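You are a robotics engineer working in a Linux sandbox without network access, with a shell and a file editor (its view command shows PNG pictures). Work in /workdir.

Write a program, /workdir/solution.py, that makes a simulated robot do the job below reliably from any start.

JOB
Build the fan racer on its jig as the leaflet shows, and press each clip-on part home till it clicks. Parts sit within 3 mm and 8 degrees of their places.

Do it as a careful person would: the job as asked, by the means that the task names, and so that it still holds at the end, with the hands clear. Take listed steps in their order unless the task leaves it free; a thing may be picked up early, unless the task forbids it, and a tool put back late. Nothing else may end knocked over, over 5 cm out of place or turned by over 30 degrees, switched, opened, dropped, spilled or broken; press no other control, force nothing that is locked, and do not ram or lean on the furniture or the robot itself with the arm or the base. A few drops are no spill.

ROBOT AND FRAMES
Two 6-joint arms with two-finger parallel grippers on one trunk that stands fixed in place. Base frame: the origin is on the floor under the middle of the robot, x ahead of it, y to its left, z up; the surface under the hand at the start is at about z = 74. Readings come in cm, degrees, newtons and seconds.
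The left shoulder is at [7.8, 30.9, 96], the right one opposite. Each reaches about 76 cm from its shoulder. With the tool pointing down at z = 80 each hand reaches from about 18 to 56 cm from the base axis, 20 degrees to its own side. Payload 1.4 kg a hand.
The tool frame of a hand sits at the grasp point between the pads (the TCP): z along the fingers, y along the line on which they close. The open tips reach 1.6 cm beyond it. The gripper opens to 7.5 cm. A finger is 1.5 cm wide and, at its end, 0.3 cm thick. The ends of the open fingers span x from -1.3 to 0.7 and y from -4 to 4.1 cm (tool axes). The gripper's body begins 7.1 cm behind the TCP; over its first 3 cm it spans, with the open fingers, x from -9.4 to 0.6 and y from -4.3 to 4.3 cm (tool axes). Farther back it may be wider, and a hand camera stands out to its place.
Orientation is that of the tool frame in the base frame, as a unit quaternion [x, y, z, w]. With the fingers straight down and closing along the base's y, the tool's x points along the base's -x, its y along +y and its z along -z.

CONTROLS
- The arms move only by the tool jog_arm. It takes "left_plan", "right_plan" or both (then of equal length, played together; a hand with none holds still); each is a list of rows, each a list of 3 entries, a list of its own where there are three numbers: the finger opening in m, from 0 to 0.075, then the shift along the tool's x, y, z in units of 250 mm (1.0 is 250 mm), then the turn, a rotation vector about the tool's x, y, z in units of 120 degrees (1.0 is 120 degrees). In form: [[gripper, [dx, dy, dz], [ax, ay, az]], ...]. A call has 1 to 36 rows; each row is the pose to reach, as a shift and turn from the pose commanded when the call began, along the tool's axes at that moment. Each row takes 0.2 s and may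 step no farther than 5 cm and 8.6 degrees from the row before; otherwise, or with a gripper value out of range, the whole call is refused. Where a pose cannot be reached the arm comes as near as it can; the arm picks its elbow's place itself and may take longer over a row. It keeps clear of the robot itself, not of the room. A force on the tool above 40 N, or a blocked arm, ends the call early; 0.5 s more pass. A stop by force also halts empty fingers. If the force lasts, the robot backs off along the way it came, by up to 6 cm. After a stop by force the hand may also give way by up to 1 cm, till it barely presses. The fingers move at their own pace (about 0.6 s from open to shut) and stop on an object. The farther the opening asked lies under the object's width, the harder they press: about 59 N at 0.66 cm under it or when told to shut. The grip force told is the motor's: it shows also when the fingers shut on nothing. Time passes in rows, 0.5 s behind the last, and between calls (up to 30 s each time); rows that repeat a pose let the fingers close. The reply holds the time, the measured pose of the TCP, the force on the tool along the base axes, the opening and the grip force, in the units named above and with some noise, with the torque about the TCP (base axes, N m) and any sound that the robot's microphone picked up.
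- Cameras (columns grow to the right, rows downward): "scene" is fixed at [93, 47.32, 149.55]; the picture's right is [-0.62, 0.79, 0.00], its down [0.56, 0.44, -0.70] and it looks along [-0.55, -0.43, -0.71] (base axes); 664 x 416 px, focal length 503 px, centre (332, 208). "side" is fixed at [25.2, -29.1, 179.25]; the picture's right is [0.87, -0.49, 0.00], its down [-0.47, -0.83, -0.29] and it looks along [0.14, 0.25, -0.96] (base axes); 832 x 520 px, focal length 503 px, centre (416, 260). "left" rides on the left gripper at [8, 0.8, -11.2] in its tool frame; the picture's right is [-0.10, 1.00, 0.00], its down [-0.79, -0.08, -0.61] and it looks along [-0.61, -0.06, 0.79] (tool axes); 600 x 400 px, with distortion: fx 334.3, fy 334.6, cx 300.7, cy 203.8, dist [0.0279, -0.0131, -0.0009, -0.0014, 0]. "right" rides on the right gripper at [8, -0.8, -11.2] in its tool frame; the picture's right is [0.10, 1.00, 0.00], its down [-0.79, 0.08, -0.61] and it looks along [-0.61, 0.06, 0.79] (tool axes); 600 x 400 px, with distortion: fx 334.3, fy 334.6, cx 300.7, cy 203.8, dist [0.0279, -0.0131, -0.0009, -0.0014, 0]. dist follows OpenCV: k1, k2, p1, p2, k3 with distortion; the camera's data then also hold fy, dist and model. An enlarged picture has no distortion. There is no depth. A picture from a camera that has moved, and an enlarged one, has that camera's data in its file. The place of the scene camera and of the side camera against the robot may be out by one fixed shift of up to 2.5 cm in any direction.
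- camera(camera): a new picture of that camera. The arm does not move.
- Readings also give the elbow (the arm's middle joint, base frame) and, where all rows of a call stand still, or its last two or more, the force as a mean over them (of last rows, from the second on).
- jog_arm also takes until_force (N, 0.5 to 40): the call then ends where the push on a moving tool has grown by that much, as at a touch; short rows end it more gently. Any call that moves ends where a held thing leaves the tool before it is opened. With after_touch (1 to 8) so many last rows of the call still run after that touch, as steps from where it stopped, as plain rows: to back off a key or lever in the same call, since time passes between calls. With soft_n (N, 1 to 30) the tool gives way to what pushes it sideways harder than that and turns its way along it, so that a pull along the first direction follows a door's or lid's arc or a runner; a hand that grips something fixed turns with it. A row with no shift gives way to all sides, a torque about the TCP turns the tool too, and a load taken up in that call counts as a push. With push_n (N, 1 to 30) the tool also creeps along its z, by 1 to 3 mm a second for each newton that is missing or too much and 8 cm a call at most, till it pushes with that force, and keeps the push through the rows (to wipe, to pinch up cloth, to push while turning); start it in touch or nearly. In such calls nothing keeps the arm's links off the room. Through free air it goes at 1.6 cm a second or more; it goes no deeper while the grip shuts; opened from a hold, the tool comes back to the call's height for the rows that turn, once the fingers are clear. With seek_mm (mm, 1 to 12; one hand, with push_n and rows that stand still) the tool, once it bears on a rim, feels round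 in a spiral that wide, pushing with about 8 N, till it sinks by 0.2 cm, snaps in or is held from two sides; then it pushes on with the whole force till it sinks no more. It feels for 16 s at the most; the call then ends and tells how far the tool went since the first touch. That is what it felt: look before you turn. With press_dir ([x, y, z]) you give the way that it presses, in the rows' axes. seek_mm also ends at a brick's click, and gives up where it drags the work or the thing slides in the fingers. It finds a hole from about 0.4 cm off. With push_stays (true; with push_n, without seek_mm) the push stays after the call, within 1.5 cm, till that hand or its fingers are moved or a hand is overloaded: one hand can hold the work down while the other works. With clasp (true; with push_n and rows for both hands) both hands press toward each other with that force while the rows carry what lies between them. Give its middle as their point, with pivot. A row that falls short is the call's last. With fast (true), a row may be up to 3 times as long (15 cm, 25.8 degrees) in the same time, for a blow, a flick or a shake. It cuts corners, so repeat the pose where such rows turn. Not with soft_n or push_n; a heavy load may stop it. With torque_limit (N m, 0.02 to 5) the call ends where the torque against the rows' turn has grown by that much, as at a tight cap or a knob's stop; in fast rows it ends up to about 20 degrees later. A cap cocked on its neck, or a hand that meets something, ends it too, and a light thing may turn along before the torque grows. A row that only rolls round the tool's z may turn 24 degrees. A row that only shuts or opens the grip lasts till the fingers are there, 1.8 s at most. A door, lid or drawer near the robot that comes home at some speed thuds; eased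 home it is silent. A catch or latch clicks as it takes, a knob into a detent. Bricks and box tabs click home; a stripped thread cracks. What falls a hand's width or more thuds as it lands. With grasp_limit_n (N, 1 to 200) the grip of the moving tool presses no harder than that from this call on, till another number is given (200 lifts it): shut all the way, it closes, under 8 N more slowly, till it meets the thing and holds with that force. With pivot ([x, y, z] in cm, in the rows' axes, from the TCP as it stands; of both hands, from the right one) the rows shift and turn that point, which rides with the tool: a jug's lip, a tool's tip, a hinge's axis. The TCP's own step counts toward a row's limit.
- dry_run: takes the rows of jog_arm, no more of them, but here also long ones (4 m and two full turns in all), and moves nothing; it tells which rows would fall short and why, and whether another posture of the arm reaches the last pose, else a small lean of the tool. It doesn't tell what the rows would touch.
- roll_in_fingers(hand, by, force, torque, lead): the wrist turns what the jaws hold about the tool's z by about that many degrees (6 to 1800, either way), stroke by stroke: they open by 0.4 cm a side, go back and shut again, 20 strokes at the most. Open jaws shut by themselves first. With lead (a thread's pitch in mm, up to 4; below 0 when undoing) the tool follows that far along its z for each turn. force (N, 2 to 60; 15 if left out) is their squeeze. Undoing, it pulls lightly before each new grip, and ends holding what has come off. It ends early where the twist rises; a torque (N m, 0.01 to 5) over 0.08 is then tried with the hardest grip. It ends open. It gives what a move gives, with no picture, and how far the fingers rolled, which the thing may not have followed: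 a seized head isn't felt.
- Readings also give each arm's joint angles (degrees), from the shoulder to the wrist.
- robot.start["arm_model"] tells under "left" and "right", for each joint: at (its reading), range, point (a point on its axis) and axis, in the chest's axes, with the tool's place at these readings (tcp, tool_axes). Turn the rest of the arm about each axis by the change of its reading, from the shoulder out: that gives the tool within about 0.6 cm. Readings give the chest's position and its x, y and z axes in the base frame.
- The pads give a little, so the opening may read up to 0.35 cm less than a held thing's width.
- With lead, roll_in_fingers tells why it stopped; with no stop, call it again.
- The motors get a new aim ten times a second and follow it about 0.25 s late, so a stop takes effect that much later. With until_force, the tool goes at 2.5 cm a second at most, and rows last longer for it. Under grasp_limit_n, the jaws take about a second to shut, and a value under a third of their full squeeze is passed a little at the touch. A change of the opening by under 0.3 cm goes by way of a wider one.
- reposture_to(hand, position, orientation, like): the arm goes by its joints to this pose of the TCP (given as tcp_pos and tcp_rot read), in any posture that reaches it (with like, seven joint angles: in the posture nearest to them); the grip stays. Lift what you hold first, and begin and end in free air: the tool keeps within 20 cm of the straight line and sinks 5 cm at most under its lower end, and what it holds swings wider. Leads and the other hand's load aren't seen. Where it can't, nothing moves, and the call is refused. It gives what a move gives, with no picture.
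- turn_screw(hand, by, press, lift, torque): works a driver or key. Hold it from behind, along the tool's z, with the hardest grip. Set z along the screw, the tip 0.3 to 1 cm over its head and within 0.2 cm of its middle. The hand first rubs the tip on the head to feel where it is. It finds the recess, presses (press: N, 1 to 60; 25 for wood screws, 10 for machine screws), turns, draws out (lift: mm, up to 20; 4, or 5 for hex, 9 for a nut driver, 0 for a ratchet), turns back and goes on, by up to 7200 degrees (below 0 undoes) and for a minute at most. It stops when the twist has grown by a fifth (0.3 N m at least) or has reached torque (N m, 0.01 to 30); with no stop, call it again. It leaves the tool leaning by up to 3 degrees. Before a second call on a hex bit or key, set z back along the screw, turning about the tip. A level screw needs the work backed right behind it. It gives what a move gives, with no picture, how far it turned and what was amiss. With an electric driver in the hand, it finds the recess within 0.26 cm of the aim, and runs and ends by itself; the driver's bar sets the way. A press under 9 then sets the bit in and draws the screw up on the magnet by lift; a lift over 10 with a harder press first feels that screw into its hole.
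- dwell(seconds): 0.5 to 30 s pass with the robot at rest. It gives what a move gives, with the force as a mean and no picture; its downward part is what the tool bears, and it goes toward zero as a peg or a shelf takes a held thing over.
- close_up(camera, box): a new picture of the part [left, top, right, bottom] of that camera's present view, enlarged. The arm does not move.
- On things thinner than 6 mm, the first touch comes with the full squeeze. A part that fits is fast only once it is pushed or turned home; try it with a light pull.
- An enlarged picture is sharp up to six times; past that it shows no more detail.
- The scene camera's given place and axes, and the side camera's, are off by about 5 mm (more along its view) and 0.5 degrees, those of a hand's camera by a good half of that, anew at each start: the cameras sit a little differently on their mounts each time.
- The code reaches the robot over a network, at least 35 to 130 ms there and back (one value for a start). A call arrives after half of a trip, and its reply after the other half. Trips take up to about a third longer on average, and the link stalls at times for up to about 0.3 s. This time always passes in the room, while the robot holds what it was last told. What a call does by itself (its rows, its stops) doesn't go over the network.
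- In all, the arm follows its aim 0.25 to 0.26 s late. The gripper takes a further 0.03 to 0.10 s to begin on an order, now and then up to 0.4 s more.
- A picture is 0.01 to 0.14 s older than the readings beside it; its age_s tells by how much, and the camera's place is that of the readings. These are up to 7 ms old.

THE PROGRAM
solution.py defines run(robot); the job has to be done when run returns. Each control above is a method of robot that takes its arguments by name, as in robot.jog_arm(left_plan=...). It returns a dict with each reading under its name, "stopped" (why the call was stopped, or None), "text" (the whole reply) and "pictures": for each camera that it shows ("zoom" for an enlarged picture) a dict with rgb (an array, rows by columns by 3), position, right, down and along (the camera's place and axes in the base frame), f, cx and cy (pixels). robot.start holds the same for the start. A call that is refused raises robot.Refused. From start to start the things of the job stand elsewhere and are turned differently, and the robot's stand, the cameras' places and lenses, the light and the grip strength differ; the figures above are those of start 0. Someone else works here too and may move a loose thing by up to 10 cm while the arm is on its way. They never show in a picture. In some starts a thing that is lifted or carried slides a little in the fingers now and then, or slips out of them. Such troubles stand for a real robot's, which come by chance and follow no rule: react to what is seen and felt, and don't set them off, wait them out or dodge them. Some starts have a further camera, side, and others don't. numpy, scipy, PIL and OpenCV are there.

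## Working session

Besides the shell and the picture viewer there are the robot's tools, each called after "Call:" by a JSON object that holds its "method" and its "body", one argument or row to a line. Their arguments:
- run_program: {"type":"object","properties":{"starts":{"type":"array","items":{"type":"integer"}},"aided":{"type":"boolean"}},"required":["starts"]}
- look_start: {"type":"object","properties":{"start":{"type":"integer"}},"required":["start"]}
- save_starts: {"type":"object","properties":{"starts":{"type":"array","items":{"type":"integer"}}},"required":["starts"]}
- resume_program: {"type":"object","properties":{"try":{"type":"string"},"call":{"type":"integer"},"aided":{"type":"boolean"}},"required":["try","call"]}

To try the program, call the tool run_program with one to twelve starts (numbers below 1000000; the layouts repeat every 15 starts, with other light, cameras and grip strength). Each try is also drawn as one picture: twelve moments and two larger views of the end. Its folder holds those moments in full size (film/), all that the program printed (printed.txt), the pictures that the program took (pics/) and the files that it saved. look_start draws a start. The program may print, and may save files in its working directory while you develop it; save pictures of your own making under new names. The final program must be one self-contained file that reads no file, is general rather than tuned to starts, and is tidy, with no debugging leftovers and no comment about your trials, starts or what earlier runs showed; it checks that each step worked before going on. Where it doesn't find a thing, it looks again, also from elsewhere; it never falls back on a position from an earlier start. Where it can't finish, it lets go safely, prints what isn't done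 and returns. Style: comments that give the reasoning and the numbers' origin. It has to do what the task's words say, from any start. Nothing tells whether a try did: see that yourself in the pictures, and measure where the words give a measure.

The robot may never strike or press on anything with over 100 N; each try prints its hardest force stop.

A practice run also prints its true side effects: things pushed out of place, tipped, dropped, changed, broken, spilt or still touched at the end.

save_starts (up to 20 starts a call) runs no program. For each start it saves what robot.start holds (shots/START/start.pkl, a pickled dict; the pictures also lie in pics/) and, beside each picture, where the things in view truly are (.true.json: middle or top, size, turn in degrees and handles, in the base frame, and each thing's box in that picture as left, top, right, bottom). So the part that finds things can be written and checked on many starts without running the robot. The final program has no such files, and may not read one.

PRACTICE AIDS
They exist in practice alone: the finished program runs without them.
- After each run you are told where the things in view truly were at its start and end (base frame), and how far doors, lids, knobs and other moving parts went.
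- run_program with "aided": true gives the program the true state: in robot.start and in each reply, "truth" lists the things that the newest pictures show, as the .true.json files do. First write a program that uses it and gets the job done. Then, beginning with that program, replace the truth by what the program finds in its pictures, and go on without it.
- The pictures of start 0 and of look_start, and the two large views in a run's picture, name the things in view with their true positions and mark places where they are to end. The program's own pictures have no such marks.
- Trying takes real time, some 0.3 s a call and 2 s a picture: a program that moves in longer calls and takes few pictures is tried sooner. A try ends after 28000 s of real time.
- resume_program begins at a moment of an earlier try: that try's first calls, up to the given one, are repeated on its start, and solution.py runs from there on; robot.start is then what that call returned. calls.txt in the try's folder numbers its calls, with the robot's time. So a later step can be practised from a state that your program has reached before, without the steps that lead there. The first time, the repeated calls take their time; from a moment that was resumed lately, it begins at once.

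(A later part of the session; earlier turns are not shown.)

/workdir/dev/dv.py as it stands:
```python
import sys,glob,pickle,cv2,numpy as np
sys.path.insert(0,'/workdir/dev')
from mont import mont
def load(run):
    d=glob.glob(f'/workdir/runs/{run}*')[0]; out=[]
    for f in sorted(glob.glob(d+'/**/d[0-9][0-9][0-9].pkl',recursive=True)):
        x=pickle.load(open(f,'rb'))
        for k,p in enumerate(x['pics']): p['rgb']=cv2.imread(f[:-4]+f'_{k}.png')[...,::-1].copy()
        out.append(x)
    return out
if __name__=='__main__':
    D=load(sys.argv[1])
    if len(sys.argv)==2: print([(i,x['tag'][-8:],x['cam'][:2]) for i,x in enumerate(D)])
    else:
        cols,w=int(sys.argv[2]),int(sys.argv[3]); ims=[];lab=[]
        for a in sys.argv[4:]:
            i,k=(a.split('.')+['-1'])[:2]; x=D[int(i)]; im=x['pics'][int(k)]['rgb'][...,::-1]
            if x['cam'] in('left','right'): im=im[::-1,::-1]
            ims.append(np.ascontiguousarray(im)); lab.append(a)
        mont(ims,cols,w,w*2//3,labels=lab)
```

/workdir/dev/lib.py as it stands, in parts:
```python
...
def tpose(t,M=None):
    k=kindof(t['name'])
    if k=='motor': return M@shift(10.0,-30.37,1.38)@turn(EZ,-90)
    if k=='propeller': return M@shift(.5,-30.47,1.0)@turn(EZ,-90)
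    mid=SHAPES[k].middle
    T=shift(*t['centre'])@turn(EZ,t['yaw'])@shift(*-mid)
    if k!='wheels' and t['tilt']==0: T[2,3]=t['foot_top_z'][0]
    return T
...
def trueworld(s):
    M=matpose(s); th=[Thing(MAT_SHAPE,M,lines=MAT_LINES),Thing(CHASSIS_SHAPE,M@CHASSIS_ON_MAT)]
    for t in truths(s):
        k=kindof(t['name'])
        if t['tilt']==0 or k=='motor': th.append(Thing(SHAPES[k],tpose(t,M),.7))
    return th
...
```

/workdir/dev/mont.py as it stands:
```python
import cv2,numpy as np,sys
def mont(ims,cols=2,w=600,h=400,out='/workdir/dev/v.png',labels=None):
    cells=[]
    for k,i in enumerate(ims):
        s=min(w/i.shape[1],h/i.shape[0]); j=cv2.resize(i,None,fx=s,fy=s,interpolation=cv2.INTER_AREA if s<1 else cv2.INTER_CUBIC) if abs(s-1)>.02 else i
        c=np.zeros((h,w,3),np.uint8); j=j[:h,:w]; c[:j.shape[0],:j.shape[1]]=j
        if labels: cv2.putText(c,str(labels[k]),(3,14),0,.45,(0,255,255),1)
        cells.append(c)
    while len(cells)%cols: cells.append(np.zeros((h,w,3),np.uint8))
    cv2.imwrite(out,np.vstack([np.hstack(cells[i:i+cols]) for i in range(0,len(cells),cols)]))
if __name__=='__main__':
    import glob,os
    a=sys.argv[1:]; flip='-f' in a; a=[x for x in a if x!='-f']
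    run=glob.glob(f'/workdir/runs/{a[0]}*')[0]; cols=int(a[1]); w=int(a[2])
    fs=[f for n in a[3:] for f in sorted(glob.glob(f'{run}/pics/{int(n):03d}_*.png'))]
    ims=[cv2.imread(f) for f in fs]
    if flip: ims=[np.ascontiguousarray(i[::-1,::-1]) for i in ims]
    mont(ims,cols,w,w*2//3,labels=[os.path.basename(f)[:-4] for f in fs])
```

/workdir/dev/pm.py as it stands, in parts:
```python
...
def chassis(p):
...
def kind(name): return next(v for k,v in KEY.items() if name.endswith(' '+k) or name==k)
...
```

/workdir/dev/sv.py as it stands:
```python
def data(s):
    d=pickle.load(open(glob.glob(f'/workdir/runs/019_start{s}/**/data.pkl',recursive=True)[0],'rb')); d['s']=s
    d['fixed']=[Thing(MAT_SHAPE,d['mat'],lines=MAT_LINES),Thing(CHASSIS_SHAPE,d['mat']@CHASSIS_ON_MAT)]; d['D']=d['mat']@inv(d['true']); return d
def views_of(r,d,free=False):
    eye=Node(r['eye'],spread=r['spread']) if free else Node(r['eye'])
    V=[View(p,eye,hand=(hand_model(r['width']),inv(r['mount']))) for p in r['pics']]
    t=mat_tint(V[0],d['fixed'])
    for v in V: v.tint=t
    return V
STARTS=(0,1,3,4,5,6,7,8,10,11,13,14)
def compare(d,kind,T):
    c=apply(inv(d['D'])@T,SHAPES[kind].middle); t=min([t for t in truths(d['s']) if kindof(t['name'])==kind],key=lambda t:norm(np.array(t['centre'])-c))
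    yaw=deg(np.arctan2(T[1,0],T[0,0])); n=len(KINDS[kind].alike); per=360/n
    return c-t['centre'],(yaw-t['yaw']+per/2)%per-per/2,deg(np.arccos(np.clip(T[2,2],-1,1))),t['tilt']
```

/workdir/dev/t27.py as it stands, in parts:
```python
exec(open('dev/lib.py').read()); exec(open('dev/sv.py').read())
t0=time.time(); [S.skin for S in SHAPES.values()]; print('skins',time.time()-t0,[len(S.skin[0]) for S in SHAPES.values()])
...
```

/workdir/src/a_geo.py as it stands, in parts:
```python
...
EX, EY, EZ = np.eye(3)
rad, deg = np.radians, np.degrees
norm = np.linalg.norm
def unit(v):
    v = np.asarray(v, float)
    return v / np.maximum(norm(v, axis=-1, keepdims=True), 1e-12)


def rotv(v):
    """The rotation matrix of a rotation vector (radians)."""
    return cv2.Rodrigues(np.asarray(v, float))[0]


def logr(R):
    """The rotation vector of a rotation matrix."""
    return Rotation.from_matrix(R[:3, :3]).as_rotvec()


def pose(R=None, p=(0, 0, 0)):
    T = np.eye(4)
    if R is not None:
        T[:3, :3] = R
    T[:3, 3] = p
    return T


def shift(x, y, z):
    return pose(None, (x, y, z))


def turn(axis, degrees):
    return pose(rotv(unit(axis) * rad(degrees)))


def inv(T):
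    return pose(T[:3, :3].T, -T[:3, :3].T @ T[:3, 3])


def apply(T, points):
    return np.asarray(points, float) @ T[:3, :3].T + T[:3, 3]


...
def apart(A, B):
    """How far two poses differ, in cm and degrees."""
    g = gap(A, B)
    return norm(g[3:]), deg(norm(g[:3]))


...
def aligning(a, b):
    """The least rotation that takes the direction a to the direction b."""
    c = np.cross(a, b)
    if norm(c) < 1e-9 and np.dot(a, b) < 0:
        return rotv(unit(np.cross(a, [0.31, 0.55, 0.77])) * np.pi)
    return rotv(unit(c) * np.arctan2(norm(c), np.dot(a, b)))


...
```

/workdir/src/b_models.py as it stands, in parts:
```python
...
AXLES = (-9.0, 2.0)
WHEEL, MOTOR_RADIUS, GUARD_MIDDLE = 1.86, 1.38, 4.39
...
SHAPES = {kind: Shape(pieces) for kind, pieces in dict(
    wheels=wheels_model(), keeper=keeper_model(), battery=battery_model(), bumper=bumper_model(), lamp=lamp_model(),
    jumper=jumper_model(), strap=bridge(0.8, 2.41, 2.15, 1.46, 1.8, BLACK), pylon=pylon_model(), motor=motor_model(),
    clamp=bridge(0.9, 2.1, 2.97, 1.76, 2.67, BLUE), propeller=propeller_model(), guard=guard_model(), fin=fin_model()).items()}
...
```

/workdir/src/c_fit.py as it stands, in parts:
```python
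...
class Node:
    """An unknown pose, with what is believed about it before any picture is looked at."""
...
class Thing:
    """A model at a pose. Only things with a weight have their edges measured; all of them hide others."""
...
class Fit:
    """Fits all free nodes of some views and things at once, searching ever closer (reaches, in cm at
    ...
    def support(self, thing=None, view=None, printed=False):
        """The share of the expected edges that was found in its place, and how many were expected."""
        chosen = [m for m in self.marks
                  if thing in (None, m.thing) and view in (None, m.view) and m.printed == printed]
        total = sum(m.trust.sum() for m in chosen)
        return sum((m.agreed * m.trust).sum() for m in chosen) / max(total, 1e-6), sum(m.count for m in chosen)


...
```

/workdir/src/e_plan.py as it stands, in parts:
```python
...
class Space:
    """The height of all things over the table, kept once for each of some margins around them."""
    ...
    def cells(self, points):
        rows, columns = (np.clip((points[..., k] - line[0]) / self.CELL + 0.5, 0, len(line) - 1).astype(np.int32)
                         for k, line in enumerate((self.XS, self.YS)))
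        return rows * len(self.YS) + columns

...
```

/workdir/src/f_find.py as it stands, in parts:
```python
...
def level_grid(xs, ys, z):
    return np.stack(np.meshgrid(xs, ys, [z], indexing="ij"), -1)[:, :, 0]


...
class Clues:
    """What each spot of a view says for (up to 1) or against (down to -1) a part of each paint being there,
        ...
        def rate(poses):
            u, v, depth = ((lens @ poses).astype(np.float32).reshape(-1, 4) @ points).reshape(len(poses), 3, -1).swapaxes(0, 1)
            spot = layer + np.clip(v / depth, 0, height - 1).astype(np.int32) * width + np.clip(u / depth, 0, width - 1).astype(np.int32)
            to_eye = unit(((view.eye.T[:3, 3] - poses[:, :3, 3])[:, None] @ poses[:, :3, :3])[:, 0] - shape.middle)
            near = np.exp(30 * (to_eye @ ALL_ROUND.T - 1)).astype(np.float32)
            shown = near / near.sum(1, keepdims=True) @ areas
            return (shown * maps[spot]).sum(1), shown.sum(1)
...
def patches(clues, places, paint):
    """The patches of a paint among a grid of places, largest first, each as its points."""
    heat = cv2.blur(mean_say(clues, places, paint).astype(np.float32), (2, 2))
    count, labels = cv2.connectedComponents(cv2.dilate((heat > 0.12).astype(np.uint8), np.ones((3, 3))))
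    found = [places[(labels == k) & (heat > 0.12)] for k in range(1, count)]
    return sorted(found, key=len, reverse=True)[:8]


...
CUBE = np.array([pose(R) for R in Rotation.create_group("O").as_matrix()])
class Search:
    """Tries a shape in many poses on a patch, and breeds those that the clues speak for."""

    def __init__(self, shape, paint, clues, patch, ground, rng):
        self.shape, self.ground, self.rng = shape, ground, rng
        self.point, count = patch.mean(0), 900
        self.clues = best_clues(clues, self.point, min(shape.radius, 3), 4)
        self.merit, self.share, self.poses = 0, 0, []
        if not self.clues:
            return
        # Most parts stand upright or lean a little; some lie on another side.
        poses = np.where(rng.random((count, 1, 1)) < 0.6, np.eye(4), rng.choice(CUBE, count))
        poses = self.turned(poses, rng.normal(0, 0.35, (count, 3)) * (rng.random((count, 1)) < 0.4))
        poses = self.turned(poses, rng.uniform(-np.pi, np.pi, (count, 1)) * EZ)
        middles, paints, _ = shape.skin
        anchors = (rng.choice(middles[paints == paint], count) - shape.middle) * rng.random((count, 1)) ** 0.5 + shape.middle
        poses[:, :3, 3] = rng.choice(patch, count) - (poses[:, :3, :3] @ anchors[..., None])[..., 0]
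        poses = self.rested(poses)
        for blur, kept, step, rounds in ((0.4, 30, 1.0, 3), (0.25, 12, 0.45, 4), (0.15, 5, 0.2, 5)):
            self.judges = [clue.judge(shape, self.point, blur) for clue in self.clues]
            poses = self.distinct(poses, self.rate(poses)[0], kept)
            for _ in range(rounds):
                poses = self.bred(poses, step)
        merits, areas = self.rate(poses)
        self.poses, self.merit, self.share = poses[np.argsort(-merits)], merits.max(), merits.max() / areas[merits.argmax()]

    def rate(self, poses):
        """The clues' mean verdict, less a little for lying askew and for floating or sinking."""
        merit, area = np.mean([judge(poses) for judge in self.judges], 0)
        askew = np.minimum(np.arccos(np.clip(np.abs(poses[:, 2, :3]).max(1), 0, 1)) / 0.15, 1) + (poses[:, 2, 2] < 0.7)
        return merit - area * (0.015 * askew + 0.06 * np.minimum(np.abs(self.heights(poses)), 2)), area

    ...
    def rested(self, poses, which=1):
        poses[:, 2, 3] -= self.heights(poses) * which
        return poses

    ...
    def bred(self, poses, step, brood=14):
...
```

```bash
cd /workdir; python3 - <<'E'
s=open('src/f_find.py').read()
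s=s.replace('''    def __init__(self, shape, paint, clues, patch, ground, rng):
        self.shape, self.ground, self.rng = shape, ground, rng
''','''    def __init__(self, kind, clues, patch, ground, rng):
        self.kind, self.ground, self.rng = KINDS[kind], ground, rng
        self.shape = shape = SHAPES[kind]
''').replace("paints == paint], count","paints == self.kind.paint], count")
s+='''
    def rivals(self):
        """The best pose, and those others that the colours can hardly tell from it: it may be the other way round."""
        best, about = self.poses[0], shift(*self.shape.middle)
        turned = np.vstack([self.poses, self.rested(best @ about @ CUBE @ inv(about))])
        for step in (0.3, 0.2):
            turned = self.bred(turned, step, 8)
        merits, areas = self.rate(turned)
        kept = []
        for k in np.argsort(-merits):
            if merits[k] > merits.max() - 0.13 * areas[k] and not any(self.kind.same(turned[k], T) for T in kept):
                kept.append(turned[k])
        return [self.kind.righted(T) for T in kept[:8]]
'''
open('src/f_find.py','w').write(s)
E
cat > src/b_parts.py <<'E'


def across(axis, low, high=None, slack=0.035):
    """A pair of faces to pinch: a frame whose z is the axis across them, and their heights in it."""
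    return pose(aligning(unit(axis), EZ)), low, -low if high is None else high, slack


def turns(axis, count):
    return np.array([turn(axis, 360 * k / count) for k in range(count)])


class Kind:
    """What is to be known about one kind of part.

    pinches: its pairs of faces; alike: the turns that leave it looking the same; lead: how far over its
    seat it first meets the car; axis: the one that it is round about; spins: the turns that its seat leaves free."""

    def __init__(self, paint, pinches, alike=turns(EZ, 2), lead=0.8, clips=True, axis=None, spins=None):
        self.paint, self.pinches, self.alike, self.lead, self.clips, self.axis = paint, pinches, alike, lead, clips, axis
        self.spins = alike if spins is None else spins

    def righted(self, T):
        """A round part's pose, rolled till its z is uppermost."""
        if self.axis is None or self.axis[2]:
            return T
        up = T[2, :3] - self.axis * (T[2, :3] @ self.axis)
        return T @ turn(self.axis, deg(np.arctan2(np.cross(EZ, up) @ self.axis, up[2])))

    def off(self, A, B):
        """How far the pose A is from the nearest look-alike of B, in cm and degrees."""
        if self.axis is not None:
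            B = B @ pose(rotv(self.axis * (logr(inv(B) @ A) @ self.axis)))
            return norm(A[:3, 3] - B[:3, 3]), deg(np.arccos(min((A[:3, :3] @ self.axis @ (B @ self.alike)[:, :3, :3] @ self.axis).max(), 1)))
        return min(apart(A, T) for T in B @ self.alike)

    def same(self, A, B):
        cm, degrees = self.off(A, B)
        return cm < 0.6 and degrees < 25


AS_IT_IS = turns(EZ, 1)
KINDS = dict(
    wheels=Kind(BLACK, [across(EX, -WHEEL)], lead=0.75, clips=False, axis=EY),
    keeper=Kind(BLUE, [across(EX, -1.395), across(EY, -1.4), across(EZ, 0, 1.49)]),
    battery=Kind(PRINT, [across(EX, -2.43, 2.44), across(EY, -1.32), across(EZ, 0, 1.68)], AS_IT_IS, 0.7, clips=False),
    jumper=Kind(RED, [across(EX, -0.7), across(EY, -1.3), across(EZ, 0, 1.97)]),
    strap=Kind(BLACK, [across(EX, -0.8), across(EY, -2.41)]),
    bumper=Kind(ORANGE, [across(EX, -1.2), across(EY, -2.89), across(EZ, 0, 1.25)]),
    lamp=Kind(YELLOW, [across(EX, -0.75, slack=0.05)], turns(EZ, 20), 0.75, axis=EZ),
    pylon=Kind(ORANGE, [across(EX, -2.26), across(EY, -2.1), across(EX, -1.8), across(EY, -1.29)], AS_IT_IS),
    motor=Kind(STEEL, [across(EY, -MOTOR_RADIUS)], AS_IT_IS, 1.0, clips=False, axis=EX),
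    clamp=Kind(BLUE, [across(EX, -0.9), across(EY, -2.1)]),
    propeller=Kind(PINK, [], turns(EZ, 3), 1.0, spins=turns(EZ, 36)),
    fin=Kind(ORANGE, [across(EX, -1.06), across(EY, -0.1), across(EY, -0.8), across(EX, -0.9, 2.38)], AS_IT_IS),
    guard=Kind(BLACK, [across(EX, -0.59)], AS_IT_IS))

# The leaflet's steps in their order: each part with its seat on the chassis. The far lamp goes on before
# the near one, over which the fingers pass, and the fin before the guard, which would be in their way.
STEPS = [("wheels", shift(AXLES[0], 0, 0.6)), ("wheels", shift(AXLES[1], 0, 0.6)),
         ("keeper", shift(AXLES[0], 0, 0)), ("keeper", shift(AXLES[1], 0, 0)),
         ("battery", shift(-4.52, 0, 0)), ("jumper", shift(-0.7, 0, 0)), ("strap", shift(-4.5, 0, 0)),
         ("bumper", shift(-12.4, 0, 0)), ("lamp", shift(-12.4, 1.9, 1.25)), ("lamp", shift(-12.4, -1.9, 1.25)),
         ("pylon", shift(5.6, 0, 0)), ("motor", shift(5.6, 0, 3.0 + MOTOR_RADIUS)), ("clamp", shift(5.6, 0, 3.23)),
         ("propeller", shift(7.95, 0, 3.0 + MOTOR_RADIUS) @ turn(EY, 90)),
         ("fin", shift(11.85, 0, 0)), ("guard", shift(10, 0, 0))]
E
cat > dev/t28.py <<'E'
exec(open('dev/lib.py').read()); exec(open('dev/sv.py').read())
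want=sys.argv[1].split(','); out={}
for s in map(int,sys.argv[2:]) if sys.argv[2:] else STARTS:
    d=data(s); ground=Space([(t.shape,t.node.T) for t in d['fixed']])
    world=[Thing(t.shape,d['D']@t.node.T,0) for t in trueworld(s)[2:]]
    for a,b in zip(d['close'][::2],d['close'][1::2]):
        k=a['kind']
        if a['kind']!=b['kind'] or (k not in want and want!=['all']): continue
        t0=time.time(); VA,VB=views_of(a,d),views_of(b,d); c=a['centre']; others=[t for t in world if norm(apply(t.node.T,t.shape.middle)-c)>1.2]
        C=[Clues(v,d['fixed'],others) for v in (VA[0],VB[0])]
        places=level_grid(c[0]+np.arange(-4,4,.5),c[1]+np.arange(-4,4,.5),0.); places[...,2]=ground.top.ravel()[ground.cells(places)]+1
        SS=[Search(k,C,p,ground,rng) for p in patches(C,places,KINDS[k].paint)]; SS=[S for S in SS if S.merit>0]
        if not SS: out.setdefault(k,[]).append(f'{s}:none'); continue
        S=max(SS,key=lambda S:S.merit); R=[]
        for T in S.rivals():
            th=Thing(SHAPES[k],Node(T,.3,8)); f=Fit([VA[1],VB[1]],d['fixed']+others+[th],(.35,.18,.08)); m,ar=S.rate(th.node.T[None])
            e,y,t,tt=compare(d,k,th.node.T); ok=(abs(t-tt)<8 or k=='motor') and (abs(y)<15 or tt>60 or k=='lamp')
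            R.append((f.support(th)[0],m[0]/ar[0],ok,y,t,tt,norm(e)))
        R.sort(reverse=True); x=R[0]
        out.setdefault(k,[]).append(f'{s}:'+('' if x[2] else '!!(y%.0f t%.0f/%d)'%x[3:6])+('e%.1f '%x[6] if x[6]>.25 and k!='propeller' else '')+'|'.join('%s%.0f,%.0f'%('*'*bool(r[2]),100*r[0],100*r[1]) for r in R[:3]))
for k,l in out.items(): print(k,'  '.join(l))
E
time python3 dev/t28.py all
```

```text
fin 0:*66,65|*23,59|*23,63  3:*58,28|38,23  4:*76,63|40,59  5:*63,52|35,49  6:*61,61|35,55|30,54  7:*70,61|38,58|18,53  8:*62,60|40,58  10:*65,56|36,53|35,53  11:*63,37|37,33  13:*71,61|39,59|18,56  14:*65,48|39,40
clamp 0:*69,59  3:*59,26|*59,25  4:*78,66  5:*65,63|*64,63  6:*59,67|*59,67  7:*51,49|*50,49|26,44  8:*78,66|*77,66  11:*60,55|*42,54|18,44  13:*73,62|*72,63  14:*70,66|*69,66
motor 0:*39,43|*30,41  1:*40,30|*38,28|*16,34  3:*43,39|*34,37  4:*41,42|*33,41  5:*43,41|*33,40|*17,42  6:*42,43|*34,41  7:*42,45|*34,45  8:*42,34|*38,32|*21,42  10:*42,32|*38,31|*20,36  11:e0.9 *36,42|*29,39|*19,50  13:*39,46|*35,47  14:*41,48|*37,46
propeller 0:*60,71|56,70  1:*61,72|57,71  3:*54,70|53,69  4:*60,72|59,71  5:*55,71|54,70  6:*58,72|58,71  7:!!(y16 t179/0)54,71|*54,72  8:*61,72|60,70  10:*63,72|60,71  11:*61,72|58,71  13:!!(y16 t179/0)50,71|*49,73  14:*60,71|*60,71|59,70
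pylon 0:*60,58|50,55|17,47  1:!!(y-6 t9/20)e0.5 17,57|17,57|14,50  3:*47,65|42,65|36,65  4:*63,63|53,60|15,56  5:*58,54|52,53|14,45  6:*58,48|49,46|*29,47  7:*54,60|47,58|12,50  8:*59,65|49,64|16,59  11:*63,66|55,66|18,61  13:*39,49|*38,50|*16,50  14:!!(y-6 t8/23)e0.6 19,53|17,54|13,54
guard 0:*48,35|44,33|42,26  1:*46,47|44,46|29,35  3:*44,54|41,51|35,39  4:*50,53|49,48|25,51  5:*50,42|44,41|27,35  6:!!(y-180 t1/0)48,52|*47,58|27,46  7:*59,54|54,49|43,43  8:*48,40|43,35|34,33  10:*50,44|45,39|36,27  11:*46,38|41,38|39,36  13:*57,57|55,55|*54,55  14:*58,56|*57,55|55,51
lamp 0:*58,31|36,27|29,19  0:*56,30|36,26  3:*53,29|26,20  3:*57,31|29,23  4:*56,31|27,26|26,24  4:*52,31  5:*58,33  5:*58,33|33,27  6:none  6:*59,32|33,20|33,26  7:*60,34  7:*57,34|41,30|36,25  8:*53,31|42,28  8:*61,32|39,27|35,20  11:*56,32|33,23  11:*59,31|38,28|33,21  13:*60,30|34,18|33,21  13:*62,35|31,20  14:*57,32  14:*63,30|29,25|28,28
jumper 0:*68,62|41,60|36,53  1:*77,56|*75,58|43,48  3:*69,60|38,54|32,56  4:none  5:*83,53|46,50|43,44  6:*58,56|44,51|33,46  7:*40,41|*33,39|*32,42  8:*76,52|49,47|39,43  10:*67,60|*47,58|44,54  11:*77,58|43,54|42,51  13:*76,61|43,53|40,56  14:*82,61|47,55|44,52
keeper 0:*77,61|66,60|60,60  0:*78,57|71,57|66,54  3:*70,63|63,62|57,60  3:*75,63|67,62|60,60  4:*60,57|54,56|50,56  4:*59,60|55,58|49,57  5:*60,56|53,53|48,59  5:*54,56|51,54|48,53  6:*79,66|71,66|63,65  6:*57,53|53,54|50,54  7:*71,62|67,62|59,60  7:*71,64|63,63|59,60  8:*73,65|63,64|58,63  8:*67,51|64,52|60,50  11:*71,59|61,58|56,57  11:*63,63|62,62|54,59  13:*59,60|51,59|47,58  13:!!(y-89 t3/0)66,63|*65,64|59,61  14:!!(y-89 t34/33)59,51|*55,54|51,51  14:*66,57|58,57|52,55
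bumper 0:!!(y0 t179/0)e0.7 79,52|*73,60  3:*61,46|30,44|27,53  4:*77,46  5:!!(y1 t158/23)e0.7 49,55|*46,57|39,55  6:!!(y-4 t157/22)e0.7 43,54|35,57|*35,57  7:*64,44|28,41|24,44  8:*47,54|32,50|29,45  11:*72,61|31,56  13:!!(y0 t180/0)e0.8 56,53|*54,59|37,55  14:*65,57|23,61
battery 0:*59,38  1:*63,33  3:*54,25  4:*56,38  5:*58,35  6:*44,18|22,7  7:*59,39|35,24|34,22  8:*64,36  11:*53,32|35,23|29,17  13:*53,38  14:*53,36
strap 0:*65,49|*65,49|29,38  1:*62,55|*62,56  3:*45,49|23,26  4:*52,54  5:*46,34|*35,34|29,33  6:*49,51|*46,49  7:*51,45|*37,45  8:*59,59|18,45  11:*57,49  13:*42,43|33,22|30,39  14:*62,62|*42,59
wheels 0:*49,50  0:*39,45  3:*37,57  3:*41,41  4:!!(y1 t9/0)44,58  4:*39,37  5:*35,61  5:*49,44  6:*37,47  6:*42,28  7:*44,48  7:*40,45  8:*29,46  8:*43,37  11:*36,57  11:!!(y-9 t23/11)e0.6 15,12  13:*44,55  13:!!(y-1 t2/28)39,39|16,16  14:*40,59  14:*44,47
real	0m37.179s
user	0m36.380s
sys	0m0.767s
```

```bash
cd /workdir && ls -la . src dev && wc -l src/* && cat dev/mk.sh
```

```text
.:
total 132
drwxr-xr-x  9 agent agent  4096 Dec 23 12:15 .
drwxr-xr-x 22 root  root   4096 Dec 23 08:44 ..
drwxr-xr-x  2 agent agent  4096 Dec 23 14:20 __pycache__
drwxr-xr-x  2 agent agent  4096 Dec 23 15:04 dev
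drwxr-xr-x  2 agent agent  4096 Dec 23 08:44 pics
drwxr-xr-x 51 agent agent  4096 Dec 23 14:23 runs
drwxr-xr-x 17 agent agent  4096 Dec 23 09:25 shots
-rw-r--r--  1 agent agent 91581 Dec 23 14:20 solution.py
drwxr-xr-x  2 agent agent  4096 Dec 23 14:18 src
drwxr-xr-x  3 agent agent  4096 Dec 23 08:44 start0

dev:
total 61636
drwxr-xr-x 2 agent agent     4096 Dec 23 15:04 .
drwxr-xr-x 9 agent agent     4096 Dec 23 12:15 ..
-rw-r--r-- 1 agent agent     1816 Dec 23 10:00 P.json
-rw-r--r-- 1 agent agent     3298 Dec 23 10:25 Q.json
-rw-r--r-- 1 agent agent      261 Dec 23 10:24 Q_battery.json
-rw-r--r-- 1 agent agent      231 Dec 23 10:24 Q_bumper.json
-rw-r--r-- 1 agent agent      127 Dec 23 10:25 Q_clamp.json
-rw-r--r-- 1 agent agent      385 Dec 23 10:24 Q_fin.json
-rw-r--r-- 1 agent agent      358 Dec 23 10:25 Q_guard.json
-rw-r--r-- 1 agent agent      100 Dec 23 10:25 Q_jumper.json
-rw-r--r-- 1 agent agent      123 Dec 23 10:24 Q_keeper.json
-rw-r--r-- 1 agent agent      285 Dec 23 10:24 Q_lamp.json
-rw-r--r-- 1 agent agent      273 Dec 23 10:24 Q_motor.json
-rw-r--r-- 1 agent agent      858 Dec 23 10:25 Q_propeller.json
-rw-r--r-- 1 agent agent      673 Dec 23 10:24 Q_pylon.json
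-rw-r--r-- 1 agent agent      125 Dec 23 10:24 Q_strap.json
-rw-r--r-- 1 agent agent      131 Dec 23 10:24 Q_wheels.json
-rw-r--r-- 1 agent agent     3954 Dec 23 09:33 base.py
-rw-r--r-- 1 agent agent   218972 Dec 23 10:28 cam_005.pkl
-rw-r--r-- 1 agent agent    87296 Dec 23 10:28 cam_006_start8.pkl
-rw-r--r-- 1 agent agent    77591 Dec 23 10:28 cam_007_start10.pkl
-rw-r--r-- 1 agent agent    77604 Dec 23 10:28 cam_007_start2.pkl
-rw-r--r-- 1 agent agent    68395 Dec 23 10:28 cam_008.pkl
-rw-r--r-- 1 agent agent     1015 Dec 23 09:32 camerr.py
-rw-r--r-- 1 agent agent     2186 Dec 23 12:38 dbg.py
-rw-r--r-- 1 agent agent      915 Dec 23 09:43 dv.py
-rw-r--r-- 1 agent agent     1228 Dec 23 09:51 e1.py
-rw-r--r-- 1 agent agent     2163 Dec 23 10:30 e2.py
-rw-r--r-- 1 agent agent      240 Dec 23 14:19 fake.py
-rw-r--r-- 1 agent agent   650308 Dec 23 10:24 fit_battery.png
-rw-r--r-- 1 agent agent   488863 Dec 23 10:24 fit_bumper.png
-rw-r--r-- 1 agent agent  1486922 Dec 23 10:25 fit_clamp.png
-rw-r--r-- 1 agent agent   748252 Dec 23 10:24 fit_fin.png
-rw-r--r-- 1 agent agent  1349936 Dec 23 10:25 fit_guard.png
-rw-r--r-- 1 agent agent   681635 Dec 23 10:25 fit_jumper.png
-rw-r--r-- 1 agent agent   947327 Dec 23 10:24 fit_keeper.png
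-rw-r--r-- 1 agent agent   973481 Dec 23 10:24 fit_lamp.png
-rw-r--r-- 1 agent agent  1347488 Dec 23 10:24 fit_motor.png
-rw-r--r-- 1 agent agent  1347325 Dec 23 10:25 fit_propeller.png
-rw-r--r-- 1 agent agent  1512471 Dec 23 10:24 fit_pylon.png
-rw-r--r-- 1 agent agent   452083 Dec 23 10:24 fit_strap.png
-rw-r--r-- 1 agent agent  1008852 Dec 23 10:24 fit_wheels.png
-rw-r--r-- 1 agent agent      783 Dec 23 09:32 fitkin.py
-rw-r--r-- 1 agent agent     2117 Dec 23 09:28 kin.py
-rw-r--r-- 1 agent agent     1697 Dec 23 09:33 kin0.py
-rw-r--r-- 1 agent agent  2912159 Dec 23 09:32 leaf1.png
-rw-r--r-- 1 agent agent  2925876 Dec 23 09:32 leaf2.png
-rw-r--r-- 1 agent agent     3085 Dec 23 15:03 lib.py
-rwxr-xr-x 1 agent agent       90 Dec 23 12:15 mk.sh
-rw-r--r-- 1 agent agent     1085 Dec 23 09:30 mont.py
-rw-r--r-- 1 agent agent  9043847 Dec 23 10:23 paints.pkl
-rw-r--r-- 1 agent agent      838 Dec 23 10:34 plot.py
-rw-r--r-- 1 agent agent     9188 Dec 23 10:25 pm.py
-rw-r--r-- 1 agent agent     1969 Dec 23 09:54 rect.py
-rw-r--r-- 1 agent agent     2282 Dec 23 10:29 sf.py
-rw-r--r-- 1 agent agent      666 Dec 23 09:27 sheet.py
-rw-r--r-- 1 agent agent  3556598 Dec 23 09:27 sheet0.png
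-rw-r--r-- 1 agent agent  2986992 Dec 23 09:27 sheet1.png
-rw-r--r-- 1 agent agent      833 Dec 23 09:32 stitch.py
-rw-r--r-- 1 agent agent      917 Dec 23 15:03 sv.py
-rw-r--r-- 1 agent agent      481 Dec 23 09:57 t1.py
-rw-r--r-- 1 agent agent      686 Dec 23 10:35 t10.py
-rw-r--r-- 1 agent agent      801 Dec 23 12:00 t11.py
-rw-r--r-- 1 agent agent     1277 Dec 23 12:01 t12.py
-rw-r--r-- 1 agent agent      447 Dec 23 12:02 t13.py
-rw-r--r-- 1 agent agent      632 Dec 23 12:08 t14.py
-rw-r--r-- 1 agent agent     1288 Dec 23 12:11 t15.py
-rw-r--r-- 1 agent agent     1104 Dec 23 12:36 t16.py
-rw-r--r-- 1 agent agent      879 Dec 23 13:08 t17.py
-rw-r--r-- 1 agent agent      937 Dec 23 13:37 t18.py
-rw-r--r-- 1 agent agent     1307 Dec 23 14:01 t19.py
-rw-r--r-- 1 agent agent     1617 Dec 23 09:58 t2.py
-rw-r--r-- 1 agent agent      740 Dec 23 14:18 t20.py
-rw-r--r-- 1 agent agent     1178 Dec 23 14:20 t21.py
-rw-r--r-- 1 agent agent      471 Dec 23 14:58 t22.py
-rw-r--r-- 1 agent agent      519 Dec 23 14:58 t23.py
-rw-r--r-- 1 agent agent     1996 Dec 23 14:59 t24.py
-rw-r--r-- 1 agent agent      274 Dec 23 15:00 t25.py
-rw-r--r-- 1 agent agent     1279 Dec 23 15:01 t26.py
-rw-r--r-- 1 agent agent     1446 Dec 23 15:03 t27.py
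-rw-r--r-- 1 agent agent     1676 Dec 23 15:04 t28.py
-rw-r--r-- 1 agent agent     3324 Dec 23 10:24 t3.py
-rw-r--r-- 1 agent agent     1563 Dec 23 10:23 t4.py
-rw-r--r-- 1 agent agent      610 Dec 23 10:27 t5.py
-rw-r--r-- 1 agent agent      559 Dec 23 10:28 t6.py
-rw-r--r-- 1 agent agent     1811 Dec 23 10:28 t7.py
-rw-r--r-- 1 agent agent     2039 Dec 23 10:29 t8.py
-rw-r--r-- 1 agent agent      993 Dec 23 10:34 t9.py
-rw-r--r-- 1 agent agent 22964608 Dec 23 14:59 tones.npy
-rw-r--r-- 1 agent agent      527 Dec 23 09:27 truths.py
-rw-r--r-- 1 agent agent   744571 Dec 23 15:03 v.png
-rw-r--r-- 1 agent agent  1734777 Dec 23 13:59 v1.png
-rw-r--r-- 1 agent agent  2342985 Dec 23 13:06 v2.png
-rw-r--r-- 1 agent agent      409 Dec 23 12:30 w.py
-rw-r--r-- 1 agent agent     1130 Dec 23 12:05 x1.py
-rw-r--r-- 1 agent agent     3278 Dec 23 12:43 x2.py
-rw-r--r-- 1 agent agent     2521 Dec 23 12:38 x3.py
-rw-r--r-- 1 agent agent     4492 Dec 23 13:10 x4.py
-rw-r--r-- 1 agent agent     1261 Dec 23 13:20 x5.py
-rw-r--r-- 1 agent agent     4204 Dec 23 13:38 x6.py
-rw-r--r-- 1 agent agent     4343 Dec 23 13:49 x7.py
-rw-r--r-- 1 agent agent     2716 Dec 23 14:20 x8.py

src:
total 124
drwxr-xr-x 2 agent agent  4096 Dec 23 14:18 .
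drwxr-xr-x 9 agent agent  4096 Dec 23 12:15 ..
-rw-r--r-- 1 agent agent  9615 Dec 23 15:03 a_geo.py
-rw-r--r-- 1 agent agent 10972 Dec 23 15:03 b_models.py
-rw-r--r-- 1 agent agent  3722 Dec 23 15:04 b_parts.py
-rw-r--r-- 1 agent agent 19980 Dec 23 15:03 c_fit.py
-rw-r--r-- 1 agent agent 12599 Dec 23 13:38 d_arm.py
-rw-r--r-- 1 agent agent 15410 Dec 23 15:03 e_plan.py
-rw-r--r-- 1 agent agent 11784 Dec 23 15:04 f_find.py
-rw-r--r-- 1 agent agent 12863 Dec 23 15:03 g_bench.py
-rw-r--r-- 1 agent agent  4413 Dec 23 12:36 h_job.py
   226 src/a_geo.py
   186 src/b_models.py
    65 src/b_parts.py
   355 src/c_fit.py
   246 src/d_arm.py
   245 src/e_plan.py
   207 src/f_find.py
   238 src/g_bench.py
    90 src/h_job.py
  1858 total
#!/bin/sh
cd /workdir; cat src/*.py "$@" > solution.py; python3 -m py_compile solution.py
```

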